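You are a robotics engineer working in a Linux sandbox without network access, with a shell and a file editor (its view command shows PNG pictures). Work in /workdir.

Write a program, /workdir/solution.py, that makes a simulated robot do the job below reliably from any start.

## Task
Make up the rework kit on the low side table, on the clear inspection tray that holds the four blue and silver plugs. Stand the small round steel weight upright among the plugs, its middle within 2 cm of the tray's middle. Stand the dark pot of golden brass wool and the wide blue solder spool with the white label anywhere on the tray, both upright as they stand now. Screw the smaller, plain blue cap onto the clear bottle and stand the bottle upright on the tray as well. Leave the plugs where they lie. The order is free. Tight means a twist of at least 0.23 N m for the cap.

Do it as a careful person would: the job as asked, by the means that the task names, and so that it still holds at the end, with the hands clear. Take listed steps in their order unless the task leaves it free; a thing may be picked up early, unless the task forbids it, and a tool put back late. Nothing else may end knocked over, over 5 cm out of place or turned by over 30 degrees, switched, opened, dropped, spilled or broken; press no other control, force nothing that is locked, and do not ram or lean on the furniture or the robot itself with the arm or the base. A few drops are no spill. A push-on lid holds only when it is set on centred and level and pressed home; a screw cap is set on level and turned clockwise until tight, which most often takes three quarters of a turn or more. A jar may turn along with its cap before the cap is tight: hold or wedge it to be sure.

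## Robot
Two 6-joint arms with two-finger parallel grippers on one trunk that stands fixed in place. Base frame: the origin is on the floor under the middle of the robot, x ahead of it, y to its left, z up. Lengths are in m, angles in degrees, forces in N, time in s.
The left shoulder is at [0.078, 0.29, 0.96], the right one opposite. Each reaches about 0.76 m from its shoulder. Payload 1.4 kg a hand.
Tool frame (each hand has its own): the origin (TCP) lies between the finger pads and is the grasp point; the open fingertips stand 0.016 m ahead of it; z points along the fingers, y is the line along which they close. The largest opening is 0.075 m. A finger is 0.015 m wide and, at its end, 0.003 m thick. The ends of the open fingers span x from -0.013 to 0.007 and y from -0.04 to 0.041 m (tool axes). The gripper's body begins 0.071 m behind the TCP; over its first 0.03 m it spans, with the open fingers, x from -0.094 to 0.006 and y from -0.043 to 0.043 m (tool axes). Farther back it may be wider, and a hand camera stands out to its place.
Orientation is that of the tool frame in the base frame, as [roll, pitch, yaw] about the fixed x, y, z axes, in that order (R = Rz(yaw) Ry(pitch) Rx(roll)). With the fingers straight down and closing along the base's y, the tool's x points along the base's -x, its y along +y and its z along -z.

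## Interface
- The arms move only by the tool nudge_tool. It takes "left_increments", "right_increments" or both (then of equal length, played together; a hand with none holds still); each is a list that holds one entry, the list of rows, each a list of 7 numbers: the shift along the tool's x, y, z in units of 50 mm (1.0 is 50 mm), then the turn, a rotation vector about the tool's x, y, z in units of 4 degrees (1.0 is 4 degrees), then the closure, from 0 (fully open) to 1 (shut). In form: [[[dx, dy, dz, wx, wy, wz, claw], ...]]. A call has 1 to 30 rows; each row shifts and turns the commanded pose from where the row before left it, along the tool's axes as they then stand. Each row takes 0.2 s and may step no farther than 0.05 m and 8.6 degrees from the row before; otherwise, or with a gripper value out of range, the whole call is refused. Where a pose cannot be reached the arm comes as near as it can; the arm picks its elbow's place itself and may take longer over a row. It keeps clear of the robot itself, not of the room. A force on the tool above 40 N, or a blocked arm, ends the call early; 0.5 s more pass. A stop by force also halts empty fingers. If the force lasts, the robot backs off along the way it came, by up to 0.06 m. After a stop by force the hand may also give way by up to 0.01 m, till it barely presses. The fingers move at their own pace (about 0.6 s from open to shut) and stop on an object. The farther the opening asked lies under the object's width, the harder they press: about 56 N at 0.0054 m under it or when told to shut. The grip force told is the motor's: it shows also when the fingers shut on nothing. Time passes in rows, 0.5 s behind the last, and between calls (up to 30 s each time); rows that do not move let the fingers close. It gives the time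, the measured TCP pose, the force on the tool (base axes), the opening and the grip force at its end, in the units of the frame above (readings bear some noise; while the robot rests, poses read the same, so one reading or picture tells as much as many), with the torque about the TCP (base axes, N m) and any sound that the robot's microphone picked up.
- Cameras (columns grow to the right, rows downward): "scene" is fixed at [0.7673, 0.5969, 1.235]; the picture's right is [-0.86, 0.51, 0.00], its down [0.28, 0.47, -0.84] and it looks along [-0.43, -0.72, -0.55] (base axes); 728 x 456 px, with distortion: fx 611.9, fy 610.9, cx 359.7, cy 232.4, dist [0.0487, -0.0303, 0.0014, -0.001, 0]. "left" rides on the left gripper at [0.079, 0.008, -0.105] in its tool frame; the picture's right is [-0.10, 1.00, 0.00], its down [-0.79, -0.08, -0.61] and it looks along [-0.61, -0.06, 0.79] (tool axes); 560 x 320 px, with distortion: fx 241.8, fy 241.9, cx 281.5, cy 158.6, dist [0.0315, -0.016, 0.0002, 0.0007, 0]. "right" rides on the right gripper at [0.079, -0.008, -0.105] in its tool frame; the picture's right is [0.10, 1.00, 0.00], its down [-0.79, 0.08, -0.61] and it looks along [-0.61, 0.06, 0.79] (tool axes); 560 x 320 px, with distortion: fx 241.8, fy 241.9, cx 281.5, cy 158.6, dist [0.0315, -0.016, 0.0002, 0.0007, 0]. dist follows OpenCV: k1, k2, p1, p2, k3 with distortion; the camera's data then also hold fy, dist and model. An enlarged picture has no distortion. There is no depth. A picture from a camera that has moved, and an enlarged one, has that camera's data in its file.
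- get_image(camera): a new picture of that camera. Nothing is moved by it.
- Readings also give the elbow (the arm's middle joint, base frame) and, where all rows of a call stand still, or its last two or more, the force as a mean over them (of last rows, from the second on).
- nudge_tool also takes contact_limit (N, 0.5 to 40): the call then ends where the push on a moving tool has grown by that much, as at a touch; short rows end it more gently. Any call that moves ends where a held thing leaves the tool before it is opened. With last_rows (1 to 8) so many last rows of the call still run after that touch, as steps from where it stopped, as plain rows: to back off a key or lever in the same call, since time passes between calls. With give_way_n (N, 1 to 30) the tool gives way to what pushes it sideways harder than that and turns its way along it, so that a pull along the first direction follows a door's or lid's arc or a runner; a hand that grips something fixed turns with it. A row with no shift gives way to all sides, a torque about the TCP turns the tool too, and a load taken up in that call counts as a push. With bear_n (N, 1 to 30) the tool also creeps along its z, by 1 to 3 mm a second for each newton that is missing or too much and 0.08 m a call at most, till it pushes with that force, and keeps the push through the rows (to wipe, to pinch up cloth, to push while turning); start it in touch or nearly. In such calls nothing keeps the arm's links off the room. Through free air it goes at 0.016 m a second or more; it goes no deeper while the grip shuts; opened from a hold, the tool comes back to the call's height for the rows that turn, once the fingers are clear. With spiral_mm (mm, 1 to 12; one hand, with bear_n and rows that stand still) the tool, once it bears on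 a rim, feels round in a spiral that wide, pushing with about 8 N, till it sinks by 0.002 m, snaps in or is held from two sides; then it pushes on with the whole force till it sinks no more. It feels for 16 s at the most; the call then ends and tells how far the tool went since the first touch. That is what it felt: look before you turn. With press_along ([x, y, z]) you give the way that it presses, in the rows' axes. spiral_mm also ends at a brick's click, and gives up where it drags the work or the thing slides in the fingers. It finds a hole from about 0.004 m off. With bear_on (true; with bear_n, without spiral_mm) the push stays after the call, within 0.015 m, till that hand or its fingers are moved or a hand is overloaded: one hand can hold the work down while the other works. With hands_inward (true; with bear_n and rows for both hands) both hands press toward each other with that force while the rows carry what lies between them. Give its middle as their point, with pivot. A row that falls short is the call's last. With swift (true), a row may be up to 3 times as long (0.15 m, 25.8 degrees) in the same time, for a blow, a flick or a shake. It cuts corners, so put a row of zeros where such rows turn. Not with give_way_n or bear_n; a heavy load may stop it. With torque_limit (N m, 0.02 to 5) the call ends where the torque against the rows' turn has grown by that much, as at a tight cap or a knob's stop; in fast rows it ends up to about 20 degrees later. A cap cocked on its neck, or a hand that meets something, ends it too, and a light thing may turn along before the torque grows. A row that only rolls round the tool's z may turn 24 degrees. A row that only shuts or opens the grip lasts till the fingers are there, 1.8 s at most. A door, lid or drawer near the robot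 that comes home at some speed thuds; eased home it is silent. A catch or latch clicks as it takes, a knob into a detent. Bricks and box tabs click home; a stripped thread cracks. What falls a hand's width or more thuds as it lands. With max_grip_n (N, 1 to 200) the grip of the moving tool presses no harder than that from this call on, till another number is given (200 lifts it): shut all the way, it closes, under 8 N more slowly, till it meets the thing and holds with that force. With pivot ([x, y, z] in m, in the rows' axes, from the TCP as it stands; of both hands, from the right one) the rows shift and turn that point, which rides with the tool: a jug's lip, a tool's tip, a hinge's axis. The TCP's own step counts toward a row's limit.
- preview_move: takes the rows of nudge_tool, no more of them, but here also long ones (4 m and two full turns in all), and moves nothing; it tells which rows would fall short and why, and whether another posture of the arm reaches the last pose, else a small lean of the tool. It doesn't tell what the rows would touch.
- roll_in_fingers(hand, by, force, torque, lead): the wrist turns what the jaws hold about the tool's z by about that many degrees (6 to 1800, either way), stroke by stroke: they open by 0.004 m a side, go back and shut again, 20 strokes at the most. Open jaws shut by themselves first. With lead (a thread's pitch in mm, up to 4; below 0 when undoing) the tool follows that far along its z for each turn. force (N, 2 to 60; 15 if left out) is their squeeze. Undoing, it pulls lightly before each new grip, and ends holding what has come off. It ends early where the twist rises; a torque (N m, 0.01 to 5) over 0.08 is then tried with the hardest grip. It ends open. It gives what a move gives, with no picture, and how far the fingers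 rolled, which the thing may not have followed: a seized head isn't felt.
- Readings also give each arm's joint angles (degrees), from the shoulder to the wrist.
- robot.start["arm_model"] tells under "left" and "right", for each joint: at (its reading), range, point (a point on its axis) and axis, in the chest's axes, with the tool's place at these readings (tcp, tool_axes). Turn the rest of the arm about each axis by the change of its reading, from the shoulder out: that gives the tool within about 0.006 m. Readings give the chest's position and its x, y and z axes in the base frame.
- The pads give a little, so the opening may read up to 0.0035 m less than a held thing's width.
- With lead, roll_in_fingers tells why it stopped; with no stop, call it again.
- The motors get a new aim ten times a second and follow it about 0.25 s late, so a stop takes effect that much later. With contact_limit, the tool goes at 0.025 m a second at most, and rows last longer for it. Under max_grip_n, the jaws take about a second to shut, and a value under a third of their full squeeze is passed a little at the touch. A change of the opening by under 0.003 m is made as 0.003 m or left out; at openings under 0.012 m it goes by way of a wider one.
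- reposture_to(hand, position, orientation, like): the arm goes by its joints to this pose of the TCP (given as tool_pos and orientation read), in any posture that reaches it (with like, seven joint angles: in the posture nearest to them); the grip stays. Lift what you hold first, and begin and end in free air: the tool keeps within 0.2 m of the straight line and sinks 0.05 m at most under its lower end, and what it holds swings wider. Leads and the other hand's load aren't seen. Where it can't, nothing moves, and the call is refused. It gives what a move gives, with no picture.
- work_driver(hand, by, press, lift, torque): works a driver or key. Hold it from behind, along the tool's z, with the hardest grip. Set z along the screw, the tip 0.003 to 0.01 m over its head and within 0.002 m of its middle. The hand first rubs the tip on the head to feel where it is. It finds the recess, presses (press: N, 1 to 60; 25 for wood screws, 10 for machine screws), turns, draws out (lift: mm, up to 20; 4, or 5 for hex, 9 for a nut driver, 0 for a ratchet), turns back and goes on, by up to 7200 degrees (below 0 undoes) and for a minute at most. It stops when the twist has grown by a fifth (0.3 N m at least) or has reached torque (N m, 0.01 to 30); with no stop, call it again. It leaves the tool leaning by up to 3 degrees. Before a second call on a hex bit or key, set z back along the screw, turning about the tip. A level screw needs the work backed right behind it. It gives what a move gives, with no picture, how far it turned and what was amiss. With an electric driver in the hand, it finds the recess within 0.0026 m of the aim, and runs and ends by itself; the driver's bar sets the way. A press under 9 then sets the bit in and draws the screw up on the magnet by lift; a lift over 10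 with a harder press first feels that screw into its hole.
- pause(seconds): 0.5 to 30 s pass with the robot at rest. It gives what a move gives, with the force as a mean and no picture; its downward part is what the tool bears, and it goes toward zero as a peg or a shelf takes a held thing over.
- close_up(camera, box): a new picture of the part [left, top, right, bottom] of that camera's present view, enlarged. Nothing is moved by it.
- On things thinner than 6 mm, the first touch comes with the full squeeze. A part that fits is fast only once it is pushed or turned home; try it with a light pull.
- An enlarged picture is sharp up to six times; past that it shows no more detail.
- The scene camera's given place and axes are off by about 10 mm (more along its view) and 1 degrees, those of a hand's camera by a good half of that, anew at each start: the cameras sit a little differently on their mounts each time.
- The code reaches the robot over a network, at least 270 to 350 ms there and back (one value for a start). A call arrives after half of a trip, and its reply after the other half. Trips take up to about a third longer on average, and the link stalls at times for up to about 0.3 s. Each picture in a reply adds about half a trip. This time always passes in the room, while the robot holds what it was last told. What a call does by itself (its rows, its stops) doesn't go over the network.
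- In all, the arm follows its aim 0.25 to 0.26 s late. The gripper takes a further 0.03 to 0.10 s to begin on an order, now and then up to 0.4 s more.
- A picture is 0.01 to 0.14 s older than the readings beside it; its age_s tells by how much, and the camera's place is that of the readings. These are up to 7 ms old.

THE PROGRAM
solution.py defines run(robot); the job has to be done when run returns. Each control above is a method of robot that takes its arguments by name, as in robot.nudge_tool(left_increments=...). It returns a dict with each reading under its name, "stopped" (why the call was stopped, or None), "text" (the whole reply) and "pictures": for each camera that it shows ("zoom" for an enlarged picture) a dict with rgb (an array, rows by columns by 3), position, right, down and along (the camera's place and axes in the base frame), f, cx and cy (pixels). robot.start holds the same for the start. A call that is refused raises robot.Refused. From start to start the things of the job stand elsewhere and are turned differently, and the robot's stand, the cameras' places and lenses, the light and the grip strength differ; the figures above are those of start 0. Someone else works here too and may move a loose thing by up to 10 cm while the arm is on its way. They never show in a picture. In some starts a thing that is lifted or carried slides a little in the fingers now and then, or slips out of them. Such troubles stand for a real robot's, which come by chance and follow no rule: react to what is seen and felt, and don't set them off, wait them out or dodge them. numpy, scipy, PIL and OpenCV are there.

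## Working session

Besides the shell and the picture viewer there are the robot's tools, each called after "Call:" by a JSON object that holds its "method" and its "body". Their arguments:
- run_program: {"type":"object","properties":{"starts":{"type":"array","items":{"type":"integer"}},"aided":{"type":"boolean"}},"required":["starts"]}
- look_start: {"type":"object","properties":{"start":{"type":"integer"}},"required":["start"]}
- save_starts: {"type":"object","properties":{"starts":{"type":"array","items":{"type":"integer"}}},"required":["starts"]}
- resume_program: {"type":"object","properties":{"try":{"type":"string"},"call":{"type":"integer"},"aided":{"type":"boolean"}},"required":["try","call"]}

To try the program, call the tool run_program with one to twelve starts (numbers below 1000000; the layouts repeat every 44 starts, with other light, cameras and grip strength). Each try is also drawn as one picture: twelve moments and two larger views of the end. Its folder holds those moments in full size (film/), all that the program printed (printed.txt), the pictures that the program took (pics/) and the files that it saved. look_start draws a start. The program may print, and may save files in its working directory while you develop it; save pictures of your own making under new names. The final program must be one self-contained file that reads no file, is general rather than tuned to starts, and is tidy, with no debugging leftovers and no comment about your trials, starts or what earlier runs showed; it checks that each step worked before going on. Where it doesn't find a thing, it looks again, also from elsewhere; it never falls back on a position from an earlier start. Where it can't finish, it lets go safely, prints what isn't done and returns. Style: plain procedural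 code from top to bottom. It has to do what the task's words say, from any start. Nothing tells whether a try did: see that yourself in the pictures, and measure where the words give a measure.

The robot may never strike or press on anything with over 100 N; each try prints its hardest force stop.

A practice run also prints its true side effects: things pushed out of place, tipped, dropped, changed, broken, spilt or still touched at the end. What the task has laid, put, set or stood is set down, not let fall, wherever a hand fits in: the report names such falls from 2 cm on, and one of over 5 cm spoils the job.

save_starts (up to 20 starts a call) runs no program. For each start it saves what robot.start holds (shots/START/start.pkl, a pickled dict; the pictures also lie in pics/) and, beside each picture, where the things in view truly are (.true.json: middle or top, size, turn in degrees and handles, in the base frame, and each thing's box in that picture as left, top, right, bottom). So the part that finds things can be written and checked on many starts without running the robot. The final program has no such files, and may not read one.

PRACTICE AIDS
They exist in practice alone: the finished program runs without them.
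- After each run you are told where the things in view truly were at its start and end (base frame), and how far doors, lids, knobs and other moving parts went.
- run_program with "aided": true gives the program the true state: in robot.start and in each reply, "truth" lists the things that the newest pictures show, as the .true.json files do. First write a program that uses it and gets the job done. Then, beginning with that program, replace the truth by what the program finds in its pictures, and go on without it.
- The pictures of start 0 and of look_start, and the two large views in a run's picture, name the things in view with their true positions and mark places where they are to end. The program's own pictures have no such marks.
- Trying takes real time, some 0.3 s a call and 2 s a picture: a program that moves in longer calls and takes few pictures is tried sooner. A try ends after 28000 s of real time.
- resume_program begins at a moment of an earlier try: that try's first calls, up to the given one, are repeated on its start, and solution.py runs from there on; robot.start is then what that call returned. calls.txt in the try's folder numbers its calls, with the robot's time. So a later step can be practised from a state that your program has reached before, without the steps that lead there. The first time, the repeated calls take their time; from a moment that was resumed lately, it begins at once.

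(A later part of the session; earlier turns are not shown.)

```bash
cd /workdir && wc -l src/*.py dev/*.py && cat src/a_head.py
```

```text
   283 src/a_head.py
   407 src/b_vision.py
   131 src/c_body.py
   306 src/d_plan.py
   125 src/e_move.py
   241 src/f_look.py
   139 src/g_act.py
   106 src/h_cap.py
    65 src/z_run.py
    17 dev/cal1.py
    40 dev/cal2.py
    80 dev/dbg.py
    33 dev/fing.py
   108 dev/fit0.py
    29 dev/kin.py
    31 dev/load.py
    20 dev/m1.py
    12 dev/m10.py
    10 dev/m11.py
    31 dev/m12.py
     7 dev/m13.py
    21 dev/m2.py
    10 dev/m3.py
    10 dev/m4.py
    10 dev/m5.py
    12 dev/m6.py
    12 dev/m7.py
     7 dev/m8.py
    25 dev/m9.py
    17 dev/mem.py
    48 dev/p1.py
     4 dev/p2.py
    13 dev/p3.py
    11 dev/p4.py
    10 dev/p5.py
     3 dev/p6.py
    12 dev/p7.py
    19 dev/pl.py
    21 dev/play.py
    16 dev/prof.py
    16 dev/rv.py
     4 dev/snap.py
    10 dev/t1.py
    19 dev/t2.py
     9 dev/t3.py
     9 dev/t4.py
    14 dev/u.py
    13 dev/w1.py
    21 dev/w2.py
    11 dev/w3.py
    35 dev/x1.py
    14 dev/x2.py
    13 dev/x3.py
     5 dev/x4.py
    18 dev/x5.py
    11 dev/x6.py
    19 dev/x7.py
    25 dev/x8.py
     4 dev/x9.py
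  2772 total
"""Makes up the rework kit on the inspection tray."""
import itertools

import cv2
import numpy as np
from scipy.spatial.transform import Rotation

# ----------------------------------------------------------------------------------------------
# Dimensions (metres and degrees)
# ----------------------------------------------------------------------------------------------
UP = np.array([0.0, 0.0, 1.0])
HANDS = ("left", "right")
CAMERAS = ("scene", *HANDS)
ARM_BASE = {"left": np.array([0.06, 0.3, 0.96]), "right": np.array([0.06, -0.3, 0.96])}
SHOULDER_OUT, UPPER_ARM, FOREARM, WRIST_LINK, ELBOW_BEND = 0.02, 0.264, 0.2522, 0.074, 13.75
WRIST_TO_TCP = np.array([0.0435, 0.0, 0.1666])
CAMERA_ON_TOOL = np.array([0.079, 0.0, -0.105])
FULL_OPENING = 0.075

TABLE_TOP = 0.66
TRAY_HALF = np.array([0.151, 0.106])
TRAY_FLOOR, TRAY_CROSS, TRAY_RIBS, TRAY_RIM, PLUG_TOP = 0.004, 0.01, 0.013, 0.016, 0.024
QUADRANTS = np.array([(a, b) for a in (-1, 1) for b in (-1, 1)])
PLUG_PLACES, BAYS = QUADRANTS * [0.04, 0.055], QUADRANTS * [0.098, 0.0515]

# The boxes that the tray and its plugs are made of: x and y of the middle, half sizes, top, and margin to keep.
TRAY_PARTS = [(0, 0, *TRAY_HALF, TRAY_FLOOR, 0.002),
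              (0, 0, TRAY_HALF[0], 0.002, TRAY_RIBS, 0.002), (0, 0, 0.002, TRAY_HALF[1], TRAY_RIBS, 0.002),
              *[(0, s * (TRAY_HALF[1] - 0.0025), TRAY_HALF[0], 0.0025, TRAY_RIM, 0.003) for s in (-1, 1)],
              *[(s * (TRAY_HALF[0] - 0.0025), 0, 0.0025, TRAY_HALF[1], TRAY_RIM, 0.003) for s in (-1, 1)],
              *[(x, y, 0.0095, 0.025, PLUG_TOP, 0.005) for x, y in PLUG_PLACES]]

# The inspection machine, from the floor under its drawer's knob; x points into it. Its reel and
# its stiff tape hang over the side table.
KNOB_HEIGHT, CABINET_TOP, CABINET_HALF, TAPE_HALF = 0.652, 0.727, 0.307, 0.012
REEL = np.array([-0.428, 0.118, 1.175])
TAPE = np.array([(-0.428, 0.127, 1.067), (-0.374, 0.126, 1.008), (-0.312, 0.117, 0.956), (-0.232, 0.099, 0.92),
                 (-0.127, 0.08, 0.882), (-0.041, 0.063, 0.876), (0.1, 0.055, 0.874)])

# Each round thing is a stack of drums: radius, bottom, top.
DRUMS = {
    "cap": [(0.0235, 0.0, 0.026)],
    "spool": [(0.0338, 0.037, 0.04), (0.0338, 0.0, 0.003), (0.029, 0.003, 0.037)],
    "pot": [(0.0275, 0.0, 0.025), (0.02, 0.025, 0.036)],
    "weight": [(0.0158, 0.0, 0.027), (0.0096, 0.036, 0.043), (0.005, 0.027, 0.036)],
    "bottle": [(0.0343, 0.0, 0.09), (0.018, 0.113, 0.136), (0.029, 0.09, 0.113)],
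    "capped bottle": [(0.0343, 0.0, 0.09), (0.0235, 0.118, 0.144), (0.029, 0.09, 0.113)],
}
THINGS = list(DRUMS) + ["tray"]

# Picture planes, and the drums whose outline shows in them: drum, plane, contrast (0: either way).
GREY, BLUE, GOLD = 0, 1, 2
OUTLINES = {
    "cap": [(0, BLUE, 1)],
    "spool": [(0, BLUE, 1), (1, BLUE, 1)],
    "pot": [(0, GREY, -1)],
    "weight": [(0, GREY, 0), (1, GREY, 0)],
    "bottle": [(0, GREY, 0)],
    "capped bottle": [(0, GREY, 0), (1, BLUE, 1)],
}
# An outline's score in one picture that chance alone may give, and the evidence that makes a find.
CHANCE = {"cap": 0.5, "spool": 0.48, "pot": 0.55, "weight": 0.26, "bottle": 0.26, "capped bottle": 0.42,
          "tray": 0.3, "machine": 0.25}
FOUND = 0.35

# All that the program knows: the robot, its last readings, the estimate and its covariance, ...
job = {}


# ----------------------------------------------------------------------------------------------
# Geometry of the arms
# ----------------------------------------------------------------------------------------------
def turn(vector):
    return Rotation.from_rotvec(vector).as_matrix()


def turn_vector(matrix):
    return Rotation.from_matrix(matrix).as_rotvec()


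def level(angle):
    """The level unit vector(s) at this angle (radians) from the x axis."""
    return np.stack([np.cos(angle), np.sin(angle), np.zeros_like(angle, dtype=float)], -1)


def unit(vector):
    return vector / (np.linalg.norm(vector, axis=-1, keepdims=True) + 1e-12)


def tool_axes(heading, tilt):
    """Fingers leaning from straight down toward the heading, closing along a level line."""
    ahead, lean = level(np.radians(heading)), np.radians(np.asarray(tilt, float))[..., None]
    z = ahead * np.sin(lean) - UP * np.cos(lean)
    y = np.cross(UP, ahead)
    return np.stack([np.cross(y, z), y, z], -1)


def pose_of(way):
    """A way is a tool pose with level jaws, as x, y, z, heading and tilt."""
    return way[..., :3], tool_axes(way[..., 3], way[..., 4])


def way_of(position, axes):
    ahead = np.cross(axes[:, 1], UP)
    return np.r_[position, np.degrees([np.arctan2(ahead[1], ahead[0]), np.arctan2(axes[:, 2] @ ahead, -axes[2, 2])])]


def shifted(ways, lift, back=0.0):
    """Ways raised, and drawn back against their heading."""
    shifts = np.asarray(lift)[..., None] * UP - np.asarray(back)[..., None] * level(np.radians(ways[..., 3]))
    return np.concatenate([ways[..., :3] + shifts, ways[..., 3:]], -1)


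def bearing(hand, points):
    offset = points[..., :3] - ARM_BASE[hand]
    return np.degrees(np.arctan2(offset[..., 1], offset[..., 0]))


def other_hand(hand):
    return HANDS[1 - HANDS.index(hand)]


def posture(hand, position, axes):
    """Inverse kinematics for one pose or many: joint angles, joint places and joint axes."""
    wrist = position - axes @ WRIST_TO_TCP
    base = ARM_BASE[hand] + 0 * wrist
    swing = np.arctan2((wrist - base)[..., 1], (wrist - base)[..., 0])
    out, across, z = level(swing), level(swing + np.pi / 2), axes[..., 2] + 0 * wrist
    side = (z * across).sum(-1)
    link = unit(z - side[..., None] * across)
    shoulder, fourth = base + SHOULDER_OUT * out, wrist - WRIST_LINK * link
    far, high = ((fourth - shoulder) * out).sum(-1), (fourth - shoulder)[..., 2]
    cosine = (far ** 2 + high ** 2 - UPPER_ARM ** 2 - FOREARM ** 2) / (2 * UPPER_ARM * FOREARM)
    bend = np.arccos(np.clip(cosine, -1, 1))
    lift = np.arctan2(far, high) - np.arctan2(FOREARM * np.sin(bend), UPPER_ARM + FOREARM * np.cos(bend))
    elbow = shoulder + UPPER_ARM * (np.sin(lift)[..., None] * out + np.cos(lift)[..., None] * UP)
    pitch = np.arctan2((link * out).sum(-1), link[..., 2]) % (2 * np.pi)
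    fifth = np.cross(across, link)
    roll = np.arctan2((axes[..., 0] * np.cross(z, fifth)).sum(-1), (axes[..., 0] * fifth).sum(-1))
    bend = bend + np.radians(ELBOW_BEND)
    angles = np.degrees(np.stack([swing, lift, bend, pitch - lift - bend, -np.arcsin(side), roll], -1))
    places = np.stack([base, shoulder, elbow, fourth, wrist, wrist], -2)
    directions = np.stack([UP + 0 * wrist, across, across, across, fifth, z], -2)
    return angles, places, directions


def read_pose(hand):
    """The tool's pose as the motors tell it."""
    reading = job["reading"]
    axes = Rotation.from_euler("xyz", reading[hand + "_orientation"], degrees=True).as_matrix()
    return np.array(reading[hand + "_tool_pos"], float), axes


# ----------------------------------------------------------------------------------------------
# The estimate: errors of the arms and cameras, and the poses of the things, with one covariance
# ----------------------------------------------------------------------------------------------
SPREADS = {"scene": [0.012] * 3 + [0.02] * 3}
for _hand in HANDS:
    SPREADS[_hand + " joints"] = np.radians([1.0, 2.0, 2.0, 3.0, 3.0, 4.0])
    SPREADS[_hand + " play"] = np.radians([0.15, 0.12, 0.15, 0.25, 0.25, 0.25])
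    SPREADS[_hand + " sag"] = np.radians([1.0, 1.0, 1.0])
    SPREADS[_hand + " mount"] = [0.005] * 3 + [0.009] * 3
for _name in THINGS:
    SPREADS[_name] = [0.03, 0.03, 0.0003, 0.002, 0.002, 0.1 if _name == "tray" else 0.002]
_ends = np.cumsum([len(spread) for spread in SPREADS.values()])
SLOT = {key: slice(end - len(SPREADS[key]), end) for key, end in zip(SPREADS, _ends)}
STATE_SIZE = _ends[-1]
USUAL_SAG = np.radians([0.7, 0.5, 2.0])


def reset_estimate():
    job.update(state=np.zeros(STATE_SIZE), axes={}, known=set(), held={}, lost={}, imagined={})
    job["cover"] = np.diag(np.concatenate(list(SPREADS.values())) ** 2)
    for hand in HANDS:
        job["state"][SLOT[hand + " sag"]] = USUAL_SAG


def loosen(key, spread):
    """Forgets how this part of the estimate hangs on the others, and gives it a new spread."""
    job["cover"][SLOT[key], :] = 0
    job["cover"][:, SLOT[key]] = 0
    job["cover"][SLOT[key], SLOT[key]] = np.diag(np.square(spread))


def widen(key, spread):
    job["cover"][SLOT[key], SLOT[key]] += np.diag(np.square(spread))


def frame_of(name):
    """The frame in which a thing's pose is kept: the tool's while it is held, else the base's."""
    return true_pose(job["held"][name]) if name in job["held"] else (np.zeros(3), np.eye(3))


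def put(name, position, axes=np.eye(3), spread=None):
    """Enters a thing into the estimate at this pose of its foot."""
    origin, frame = frame_of(name)
    job["state"][SLOT[name]] = np.r_[(position - origin) @ frame, np.zeros(3)]
    job["axes"][name] = frame.T @ axes
    loosen(name, SPREADS[name] if spread is None else spread)
    job["known"].add(name)
    job["lost"].pop(name, None)


def own_pose(name):
    state = job["state"][SLOT[name]]
    return state[:3].copy(), turn(state[3:]) @ job["axes"][name]


def place_of(name):
    origin, frame = frame_of(name)
    return origin + frame @ own_pose(name)[0]


def axes_of(name):
    return frame_of(name)[1] @ own_pose(name)[1]


def lean_of(name):
    return np.degrees(np.arccos(min(axes_of(name)[2, 2], 1.0)))


def standing():
    return [name for name in THINGS if name in job["known"] and name not in job["held"]]


def load_of(hand):
    return [name for name, holder in job["held"].items() if holder == hand]


def arm_error(hand, position, axes):
    """The rigid motion (turn, shift) from a read pose to the true one, and its derivatives."""
    state = job["state"]
    _, places, directions = posture(hand, position, axes)
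    hand_mass, arm_mass = position - axes @ [0.04, 0, 0.15], (places[2] + places[3]) / 2
    load = np.array([(1.2 * (hand_mass - places[j]) + 1.5 * (j < 3) * (arm_mass - places[j]))
                     @ np.cross(directions[j], UP) for j in (1, 2, 3)])
    errors = state[SLOT[hand + " joints"]] + state[SLOT[hand + " play"]]
    errors[1:4] += state[SLOT[hand + " sag"]] * load
    spin, shift, twists = np.eye(3), np.zeros(3), np.zeros((6, 6))
    for j in range(6):
        place, direction = spin @ places[j] + shift, spin @ directions[j]
        twists[:, j] = np.r_[np.cross(place, direction), direction]
        step = turn(direction * errors[j])
        spin, shift = step @ spin, step @ (shift - place) + place
    slopes = np.zeros((6, STATE_SIZE))
    slopes[:, SLOT[hand + " joints"]] = slopes[:, SLOT[hand + " play"]] = twists
    slopes[:, SLOT[hand + " sag"]] = twists[:, 1:4] * load
    return spin, shift, slopes


def true_pose(hand):
    position, axes = read_pose(hand)
    spin, shift, _ = arm_error(hand, position, axes)
    return spin @ position + shift, spin @ axes


def motor_pose(hand, position, axes):
    """The pose that the motors have to read for the tool to be truly at this one."""
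    read = position, axes
    for _ in range(4):
        spin, shift, _ = arm_error(hand, *read)
        read = spin.T @ (position - shift), spin.T @ axes
    return read


def camera_pose(view):
    """A view's true place and axes, and the derivatives of its twist by the estimate."""
    state, camera = job["state"], view["camera"]
    if np.array_equal(state, view.get("posed by")):
        return view["pose"]
    if camera == "scene":
        key, frame = "scene", np.eye(3)
        spin, shift, slopes = np.eye(3), np.zeros(3), np.zeros((6, STATE_SIZE))
    else:
        key, frame = camera + " mount", view["tool"][1]
        spin, shift, slopes = arm_error(camera, *view["tool"])
    error = state[SLOT[key]]
    eye = spin @ (view["place"] + frame @ error[:3]) + shift
    axes = spin @ turn(frame @ error[3:]) @ view["axes"]
    frame = spin @ frame
    slopes[:, SLOT[key]] = np.block([[frame, np.cross(eye, frame.T).T], [np.zeros((3, 3)), frame]])
    view["posed by"], view["pose"] = state.copy(), (eye, axes, slopes)
    return view["pose"]
```

```bash
cd /workdir && cat src/b_vision.py
```

```text
# ----------------------------------------------------------------------------------------------
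# Pictures, and the outlines that the things are expected to show in them
# ----------------------------------------------------------------------------------------------
def make_view(camera, picture):
    """An undistorted picture with its planes and with the camera's pose as read."""
    rgb, f = picture["rgb"], picture["f"]
    covered = np.zeros(rgb.shape[:2], np.uint8)
    if "dist" in picture:
        lens = np.array([[f, 0, picture["cx"]], [0, picture["fy"], picture["cy"]], [0, 0, 1]])
        square = np.array([[f, 0, picture["cx"]], [0, f, picture["cy"]], [0, 0, 1]])
        maps = cv2.initUndistortRectifyMap(lens, np.array(picture["dist"], float), None, square,
                                           rgb.shape[1::-1], cv2.CV_32FC1)
        rgb = cv2.remap(rgb, *maps, cv2.INTER_LINEAR, borderMode=cv2.BORDER_REPLICATE)
        covered = cv2.remap(covered, *maps, cv2.INTER_NEAREST, borderValue=1)
    smooth = cv2.GaussianBlur(rgb.astype(np.float32), (0, 0), 0.7)
    smooth *= 170 / max(np.percentile(smooth.mean(2), 90), 60)
    red, green, blue = cv2.split(smooth)
    planes = cv2.merge([(red + green + blue) / 3, np.maximum(blue - np.maximum(red, green), 0),
                        np.maximum(np.minimum(red, 1.3 * green) - 1.3 * blue, 0)])
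    u, _, vt = np.linalg.svd(np.array([picture["right"], picture["down"], picture["along"]]).T)
    view = {"camera": camera, "planes": planes, "border": covered, "covered": covered.copy(), "fields": {},
            "f": f, "centre": np.array([picture["cx"], picture["cy"]]),
            "place": np.array(picture["position"], float), "axes": u @ vt}
    if camera != "scene":
        view["tool"], view["opening"] = read_pose(camera), job["reading"][camera + "_grip_width"]
    return view


def project(view, points, pose=None):
    """Pixels and depths of points in a view."""
    eye, axes = (pose or camera_pose(view))[:2]
    local = (points - eye) @ axes
    return view["f"] * local[..., :2] / np.maximum(local[..., 2:], 0.01) + view["centre"], local[..., 2]


def sample(image, pixels, outside=0.0):
    """Bilinear samples of an image at an array of pixels."""
    flat = np.ascontiguousarray(pixels, np.float32).reshape(-1, 2)
    padded = np.zeros((len(flat) // 1024 * 1024 + 1024, 2), np.float32)
    padded[:len(flat)] = flat
    values = cv2.remap(image, padded.reshape(-1, 1024, 2), None, cv2.INTER_LINEAR, borderValue=(outside,) * 4)
    return values.reshape(len(padded), -1)[:len(flat)].reshape(pixels.shape[:-1] + image.shape[2:])


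def stroke(points, tangents, outward, plane, contrast, width=0.0):
    """Rows of an outline. With a width it is a light or dark line, without one a step."""
    count = np.ones((len(points), 1))
    return np.hstack([points, tangents * count, outward * count, count * [plane, contrast, width]])


def straight(start, end, count, outward, plane, contrast, width=0.0):
    start, end = np.array(start, float), np.array(end, float)
    points = start + np.outer((np.arange(count) + 0.5) / count, end - start)
    return stroke(points, unit(end - start), np.array(outward, float), plane, contrast, width)


def ring(radius, height, count, plane, contrast, width=0.0):
    angles = np.arange(count) * 2 * np.pi / count
    return stroke(radius * level(angles) + height * UP, level(angles + np.pi / 2), level(angles),
                  plane, contrast, width)


def flanks(lower, upper, count, eye, plane, contrast):
    """The two side lines of a cone between two (radius, height) circles, seen from the eye."""
    slope = (upper[0] - lower[0]) / (upper[1] - lower[1])
    cosine = (lower[0] + slope * (eye[2] - lower[1])) / (np.hypot(eye[0], eye[1]) + 1e-9)
    sides = [level(np.arctan2(eye[1], eye[0]) + s * np.arccos(cosine)) for s in (-1, 1) if abs(cosine) < 1]
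    return [straight(lower[0] * n + lower[1] * UP, upper[0] * n + upper[1] * UP, count, n, plane, contrast)
            for n in sides]


def drum_outline(drum, eye, plane, contrast, ends=(0, 1)):
    radius, heights = drum[0], drum[1:]
    count = int(radius * 1500) + 12
    parts = []
    for end in ends:
        rows, facing = ring(radius, heights[end], count, plane, contrast), 2 * end - 1
        wall_shows = ((eye - rows[:, :3]) * rows[:, 6:9]).sum(1) > 0
        rows[:, 8] = facing
        parts.append(rows[wall_shows != (end == 1 and eye[2] > heights[1])])
    steep = np.hypot(eye[0], eye[1]) / np.linalg.norm(eye)
    count = int((heights[1] - heights[0]) * steep * count / (2 * np.pi * radius))
    return parts + (flanks((radius, heights[0]), (radius, heights[1]), count, eye, plane, contrast) if count else [])


def tray_outline():
    a, b = TRAY_HALF - 0.0025
    parts = [straight((-a, 0, TRAY_RIBS), (a, 0, TRAY_RIBS), 18, (0, 1, 0), GREY, 1, 0.004),
             straight((0, -b, TRAY_RIBS), (0, b, TRAY_RIBS), 12, (1, 0, 0), GREY, 1, 0.004)]
    for s in (-1, 1):
        parts.append(straight((-a, s * b, TRAY_RIM), (a, s * b, TRAY_RIM), 18, (0, s, 0), GREY, 1, 0.005))
        parts.append(straight((s * a, -b, TRAY_RIM), (s * a, b, TRAY_RIM), 12, (s, 0, 0), GREY, 1, 0.005))
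    for x, y in PLUG_PLACES:
        parts.append(straight((x, y - 0.013, PLUG_TOP), (x, y + 0.013, PLUG_TOP), 5, (1, 0, 0), BLUE, 1, 0.007))
        parts += [straight((x - 0.002, y + s * 0.0152, PLUG_TOP), (x + 0.002, y + s * 0.0152, PLUG_TOP), 1,
                           (0, s, 0), BLUE, 1) for s in (-1, 1)]
    return np.vstack(parts)


def machine_outline():
    half, knob = CABINET_HALF, KNOB_HEIGHT
    parts = [straight((0.012, -half, CABINET_TOP), (0.012, half, CABINET_TOP), 36, UP, GREY, 1)]
    for s in (-1, 1):
        parts += [straight((0.012, s * half, CABINET_TOP), (0.012, s * half, 0.5), 9, (0, s, 0), GREY, 1),
                  straight((0, s * 0.016, knob - 0.01), (0, s * 0.016, knob + 0.01), 6, (0, s, 0), GREY, -1),
                  straight((0, -0.01, knob + s * 0.016), (0, 0.01, knob + s * 0.016), 6, s * UP, GREY, -1)]
        parts += [straight(a + [0, s * TAPE_HALF, 0], b + [0, s * TAPE_HALF, 0], 4, (0, s, 0), GREY, 1)
                  for a, b in zip(TAPE[:-2], TAPE[1:-1])]
    return np.vstack(parts)


def finger_outline(opening):
    parts = []
    for s in (-1, 1):
        y = s * opening / 2
        parts += [straight((0.006, y + s * 0.0027, 0.012), (0.006, y + s * 0.0064, -0.01), 10, (0, s, 0), GREY, -1),
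                  straight((0.006, y + s * 0.008, -0.015), (0.006, y + s * 0.0202, -0.045), 10, (0, s, 0), GREY, -1),
                  straight((0.0045, y + s * 0.0007, 0.0157), (0.0045, y + s * 0.0017, 0.0157), 3, (0, 0, 1), GREY, -1),
                  straight((-0.0155, y, 0.006), (-0.036, y, -0.0245), 10, (0, -s, 0), GREY, -1)]
    return np.vstack(parts)


def behind_drum(points, eye, drum, margin):
    """Which points the drum hides from the eye; all in the drum's own frame."""
    ray = eye - points
    a, b = (ray[:, :2] ** 2).sum(1) + 1e-12, (points[:, :2] * ray[:, :2]).sum(1)
    square = b * b - a * ((points[:, :2] ** 2).sum(1) - (drum[0] + margin) ** 2)
    root = np.sqrt(np.maximum(square, 0))
    ends = (np.array(drum[1:])[:, None] - points[:, 2]) / np.where(ray[:, 2] == 0, 1e-9, ray[:, 2])
    enters = np.maximum.reduce([(-b - root) / a, ends.min(0), 0 * a + 1e-3])
    return (square > 0) & (enters < np.minimum.reduce([(root - b) / a, ends.max(0), 0 * a + 1]))


def opaque_drums(name):
    return {"bottle": [], "tray": [], "capped bottle": DRUMS["capped bottle"][1:2]}.get(name, DRUMS.get(name))


def placed(rows, position, axes):
    rows[:, :9] = (rows[:, :9].reshape(-1, 3) @ axes.T).reshape(-1, 9)
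    rows[:, :3] += position
    return rows


def outline(name, eye, position, axes):
    """The outline rows of a thing at this pose, as far as it doesn't hide them itself."""
    near = (eye - position) @ axes
    parts = [tray_outline()] if name == "tray" else [machine_outline()] if name == "machine" else []
    for index, plane, contrast in OUTLINES.get(name, []):
        drum = DRUMS[name][index]
        rows = np.vstack(drum_outline(drum, near, plane, contrast, (0,) if "bottle" in name and index == 0 else (0, 1)))
        for other in opaque_drums(name):
            if other != drum:
                rows = rows[~behind_drum(rows[:, :3], near, other, -0.0003)]
        parts.append(rows)
    if name == "pot":
        rows = ring(0.0232, 0.0255, 24, GOLD, 1)
        parts.append(rows[~behind_drum(rows[:, :3], near, DRUMS[name][1], 0.0)])
    if name == "bottle":
        parts += [ring(0.0169, 0.136, 48, GREY, -1, 0.0022)]
        parts += flanks((0.018, 0.115), (0.018, 0.134), 4, near, GREY, 0)
        parts += flanks((0.0308, 0.099), (0.0195, 0.111), 4, near, GREY, 0)
    return placed(np.vstack(parts), position, axes)


def unhidden(points, eye, name):
    """Which points of one thing the other things leave in sight."""
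    free, rays = np.ones(len(points), bool), unit(points - eye)
    for other in job["known"] - {name, "tray", "bottle"}:
        position, axes = place_of(other), axes_of(other)
        for drum in opaque_drums(other):
            middle = position + axes[:, 2] * drum[1] - eye
            if middle @ middle - (rays @ middle).max(initial=0) ** 2 > 0.06 ** 2:
                continue
            free &= ~behind_drum((points - position) @ axes, (eye - position) @ axes, drum, 0.002)
    return free


def in_picture(view, rows, pose):
    """Pixels, outward normals and pixels per metre across the outline, for outline rows."""
    pixels, depth = project(view, rows[:, :3], pose)
    along = project(view, rows[:, :3] + 1e-4 * rows[:, 3:6], pose)[0] - pixels
    normals = unit(along[:, ::-1] * [1, -1])
    across = ((project(view, rows[:, :3] + 1e-4 * rows[:, 6:9], pose)[0] - pixels) * normals).sum(1) / 1e-4
    return pixels, normals * np.where(across < 0, -1, 1)[:, None], abs(across), depth


def is_covered(view, pixels):
    return sample(view["covered"], pixels, 1) > 0


def cover_robot(view):
    """Marks the parts of the picture that the robot itself fills."""
    pose = camera_pose(view)
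    covered = view["covered"]
    covered[:3], covered[-3:], covered[:, :3], covered[:, -3:] = 1, 1, 1, 1
    for hand in HANDS:
        position, axes = true_pose(hand)
        if hand == view["camera"]:
            slack = 0.0015 + 2 * np.sqrt(job["cover"].diagonal()[SLOT[hand + " mount"]][:3].max())
            y = view["opening"] / 2
            blocks = [[(x, s * (y + out), z) for x, out, z in FINGER_CORNERS] for s in (-1, 1)]
            blocks.append(list(itertools.product((-0.094, 0.007), (-0.06, 0.06), (-0.057, -0.08))))
            for corners in blocks:
                hull = cv2.convexHull(project(view, position + np.array(corners) @ axes.T, pose)[0].astype(np.int32))
                cv2.fillConvexPoly(covered, hull, 1)
                cv2.polylines(covered, [hull], True, 1, int(2 * slack * view["f"] / 0.13) + 1)
        else:
            centres, radii = arm_spheres(hand, position[None], axes[None], FULL_OPENING)
            pixels, depths = project(view, centres[0], pose)
            for pixel, depth, radius in zip(pixels, depths, radii):
                if depth > 0.05:
                    cv2.circle(covered, pixel.astype(int).tolist(), int(view["f"] * (radius + 0.008) / depth), 1, -1)


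# ----------------------------------------------------------------------------------------------
# Finding things by their outlines, and refining the estimate from their edges
# ----------------------------------------------------------------------------------------------
def edge_fields(view, blur):
    """Edge directions in thousandths, widened by the blur: signed for each plane, then unsigned for grey."""
    blur = 2 ** (round(2 * np.log2(max(blur, 1.0))) / 2)
    scale = min(1.415 / blur, 1.0)
    if blur not in view["fields"]:
        planes = cv2.GaussianBlur(view["planes"], (0, 0), blur / 3)
        gx, gy = (cv2.Sobel(planes, cv2.CV_32F, a, 1 - a) * (view["covered"] == 0)[..., None] / 8 for a in (1, 0))
        x, y = gx[..., GREY], gy[..., GREY]
        gx, gy, squares = (cv2.GaussianBlur(cv2.resize(image, None, fx=scale, fy=scale, interpolation=cv2.INTER_AREA),
                                            (0, 0), blur * scale)
                           for image in (gx, gy, cv2.merge([x * x + y * y, x * x - y * y, 2 * x * y])))
        size = np.sqrt(gx ** 2 + gy ** 2 + (7 / blur) ** 2)
        fields = [-np.dstack([gx[..., k], gy[..., k]]) / size[..., k, None] for k in (GREY, BLUE, GOLD)]
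        fields.append(squares[..., 1:] / (squares[..., :1] + 6.25 / blur))
        view["fields"][blur] = [np.int16(1000 * field) for field in fields]
    return view["fields"][blur], scale


def agreement(view, rows, pixels, normals, blur):
    """How well the picture's edges run along outline rows put at these pixels (sets by rows)."""
    (fields, scale), result = edge_fields(view, blur), np.zeros(pixels.shape[:2], np.float32)
    unsigned = (rows[:, 10] == 0) | (rows[:, 11] > 0)
    doubled = np.column_stack([normals[:, 0] ** 2 - normals[:, 1] ** 2, 2 * normals[:, 0] * normals[:, 1]])
    wanted = np.float32(np.where(unsigned[:, None], doubled, normals * rows[:, 10:11]) / 1000)
    kinds = np.where(unsigned, 3, rows[:, 9])
    for kind, field in enumerate(fields):
        chosen = kinds == kind
        if chosen.any():
            values = sample(field, (pixels[:, chosen] + 0.5) * scale - 0.5)
            result[:, chosen] = values[..., 0] * wanted[chosen, 0] + values[..., 1] * wanted[chosen, 1]
    return result


def match(view, name, positions, axes=np.eye(3), step=0.0025):
    """Score and share in sight of a thing at each of these neighbouring positions."""
    pose, middle = camera_pose(view), positions.mean(0)
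    rows = outline(name, pose[0], middle, axes)
    if not len(rows):
        return np.zeros((2, len(positions)))
    free = unhidden(rows[:, :3], pose[0], name)
    if name == "machine" and (middle - pose[0]) @ axes[:, 0] < 0.05:
        free &= rows[:, 2] > CABINET_TOP + 0.01
    _, normals, _, depth = in_picture(view, rows, pose)
    pixels = project(view, rows[None, :, :3] + (positions - middle)[:, None], pose)[0]
    shows = ~is_covered(view, pixels) & free & (depth > 0.04)
    blur = 0.6 * step * view["f"] / max(np.median(depth), 0.05)
    total = (agreement(view, rows, pixels, normals, blur) * shows).sum(1)
    return total / np.maximum(shows.sum(1), 0.6 * len(rows)), shows.mean(1)


def evidence(views, name, positions, axes, step):
    """By how much the views' scores pass what chance gives, each counting as far as it has the thing in sight."""
    scores, shares = np.array([match(view, name, positions, axes, step) for view in views]).transpose(1, 0, 2)
    return (scores - CHANCE[name] * np.minimum(shares / 0.6, 1)).sum(0)


def grid(centre, reach, step):
    ticks = np.arange(-reach, reach + 1e-9, step)
    return centre + np.array([(x, y, 0) for x in ticks for y in ticks])


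def resting(name, points, axes):
    """The feet of a thing, turned by these axes, where it rests with its middle over each point."""
    radius, middle = DRUMS[name][0][0], max(drum[2] for drum in DRUMS[name]) / 2
    feet = (points - middle * axes[:, 2]) * [1, 1, 0]
    rims = np.vstack([ring(radius, height, 48, 0, 0)[:, :3] for height in (0, DRUMS[name][0][2])]) @ axes.T
    feet[:, 2] = TABLE_TOP - rims[:, 2].min()
    if "tray" in job["known"]:
        rims = rims[rims[:, 2] < rims[:, 2].min() + PLUG_TOP]
        offsets = np.float32((feet[:, None] + rims - place_of("tray")) @ axes_of("tray"))
        for x, y, a, b, top, _ in TRAY_PARTS:
            over = (abs(offsets[..., 0] - x) < a) & (abs(offsets[..., 1] - y) < b)
            feet[:, 2] = np.maximum(feet[:, 2], np.where(over, TABLE_TOP + top - rims[:, 2], 0).max(1))
    return feet


def search(views, name, centre, reach, axes, step):
    """The best evidence for a round thing at rest within reach of a centre, and its foot and axes there."""
    best = (-np.inf, centre, axes)
    tiles = int(np.ceil(reach / 0.03))
    for middle in grid(centre, reach * (1 - 1 / tiles), 2 * reach / tiles):
        feet = resting(name, grid(middle, reach / tiles, step), axes)
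        feet = feet[has_room(name, feet, -0.01)]
        if len(feet):
            scores = evidence(views, name, feet, axes, step)
            best = max(best, (scores.max(), feet[scores.argmax()], axes), key=lambda found: found[0])
    return best


def has_room(name, feet, gap):
    """Which feet leave this gap between a thing and the other round things."""
    free = np.ones(len(feet), bool)
    for other in set(standing()) - {name, "tray"}:
        free &= np.linalg.norm((feet - place_of(other))[:, :2], axis=1) > DRUMS[name][0][0] + DRUMS[other][0][0] + gap
    return free


def predict(view, names):
    """Outline rows in sight, their pixels, normals, scales and derivatives, and whose they are."""
    pose = eye, axes, twists = camera_pose(view)
    parts = []
    for index, name in enumerate(names):
        if name == "fingers":
            hand, rows = view["camera"], placed(finger_outline(view["opening"]), *true_pose(view["camera"]))
        else:
            hand, rows = job["held"].get(name), outline(name, eye, place_of(name), axes_of(name))
        rows = rows[unhidden(rows[:, :3], eye, name) & ((rows[:, :3] - eye) @ axes[:, 2] > 0.04)]
        points = rows[:, :3]
        relative = (arm_error(hand, *read_pose(hand))[2] if hand else 0) - twists
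        motion = relative[:3] + np.cross(relative[3:].T, points[:, None]).transpose(0, 2, 1)
        if name != "fingers":
            frame = frame_of(name)[1]
            spins = np.cross(frame.T, (points - place_of(name))[:, None]).transpose(0, 2, 1)
            motion[:, :, SLOT[name]] = np.concatenate([frame + 0 * spins, spins], 2)
        local, motion = (points - eye) @ axes, axes.T @ motion
        slopes = (motion[:, :2] - (local[:, :2] / local[:, 2:])[..., None] * motion[:, 2:]) * view["f"]
        parts.append((rows, *in_picture(view, rows, pose), slopes / local[:, 2, None, None], np.full(len(rows), index)))
    return [np.concatenate(column) for column in zip(*parts)]


def align(view, names, rounds=5):
    """Moves the estimate, within its covariance, to where the outlines best meet the picture."""
    start, root = job["state"].copy(), np.linalg.cholesky(job["cover"])
    random, best = np.random.default_rng(0), np.zeros(STATE_SIZE)
    for narrowing in 0.45 ** np.arange(rounds):
        rows, pixels, normals, _, _, slopes, owner = predict(view, names)
        if not len(rows):
            break
        shifts = slopes.reshape(-1, STATE_SIZE) @ root
        _, sizes, ways = np.linalg.svd(shifts / np.sqrt(len(rows)), full_matrices=False)
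        if sizes[0] * narrowing < 0.7:
            break
        ways = ways[:10]
        draws = 1.3 * narrowing * random.standard_normal((4000 if sizes[0] * narrowing > 5 else 800, len(ways))) @ ways
        draws[0] = 0
        moved = np.float32(pixels) + (np.float32(draws) @ np.float32(shifts.T)).reshape(len(draws), -1, 2)
        fits = agreement(view, rows, moved, normals, min(sizes[0] * narrowing / 4, 4))
        if "fingers" not in names:
            fits *= ~is_covered(view, moved)
        scores = (fits * np.where(rows[:, 9] == GREY, 0.5, 1.0)).sum(1) - 0.7 * ((best + draws) ** 2).sum(1)
        best = best + draws[scores.argmax()]
        job["state"] = start + root @ best


def edge_offsets(view, rows, pixels, normals, scale, reach):
    """How far outward of each outline row the picture's edge lies, and whether there is one."""
    ticks = np.arange(-reach - 0.5, reach + 0.6, 0.5)
    is_line = rows[:, 11:] > 0
    gap = np.where(is_line, rows[:, 11:] * scale[:, None] / 2 + 1.2, 1.0)
    each = np.arange(len(rows))
    inner, middle, outer = (sample(view["planes"], pixels[:, None] + (ticks + k * gap)[..., None] * normals[:, None])
                            [each, :, rows[:, 9].astype(int)] for k in (-1, 0, 1))
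    response = np.where(is_line, middle - (inner + outer) / 2, inner - outer)
    response = np.where(rows[:, 10:11] == 0, abs(response), response * rows[:, 10:11])
    peak = np.argmax((response * np.exp(-0.5 * (ticks / reach) ** 2))[:, 1:-1], 1) + 1
    before, top, after = (response[each, peak + k] for k in (-1, 0, 1))
    offsets = ticks[peak] + 0.25 * np.clip((before - after) / np.minimum(before - 2 * top + after, -1e-6), -3, 3)
    return offsets, top > 5


def refine(view, names, start):
    """One update of the estimate and its covariance from the edges of the named things."""
    prior = np.linalg.inv(job["cover"])
    extra = 3 * len(names)
    for share in (1.0, 0.7, 0.5, 0.35, 0.25):
        rows, pixels, normals, scale, depth, slopes, owner = predict(view, names)
        if not len(rows):
            return
        per_mm = view["f"] / np.median(depth) / 1000
        reach = max(share * max(4 * per_mm, 4), 2)
        offsets, usable = edge_offsets(view, rows, pixels, normals, scale, reach)
        is_finger = np.array(names)[owner] == "fingers"
        usable &= is_finger | ~is_covered(view, pixels)
        # Each thing's outline may also lie a little wide or to one side in this one picture.
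        bias = np.zeros((len(rows), len(names), 3))
        bias[np.arange(len(rows)), owner] = np.column_stack([rows[:, 11] == 0, normals])
        bias *= (0.25 + 0.0002 * view["f"] / depth)[:, None, None]
        design = np.hstack([(slopes * normals[..., None]).sum(1), bias.reshape(len(rows), -1)])
        noise = (0.6 + 0.0004 * view["f"] / depth) * np.where((rows[:, 10] == 0) | (rows[:, 11] > 0.003), 2.5, 1)
        known = np.block([[prior, np.zeros((STATE_SIZE, extra))], [np.zeros((extra, STATE_SIZE)), np.eye(extra)]])
        pull, step = known @ np.r_[start - job["state"], np.zeros(extra)], np.zeros(STATE_SIZE + extra)
        for slack in reach * np.array([1.0, 0.6, 0.4, 0.3]):
            misfit = (offsets - design @ step) / np.maximum(slack, noise)
            weighted = design.T * (usable / (1 + misfit ** 2) ** 2 / noise ** 2)
            step = np.linalg.solve(weighted @ design + known, weighted @ offsets + pull)
        job["state"] = job["state"] + step[:STATE_SIZE]
    cover = np.linalg.inv(weighted @ design + known)[:STATE_SIZE, :STATE_SIZE]
    job["cover"] = (cover + cover.T) / 2
```

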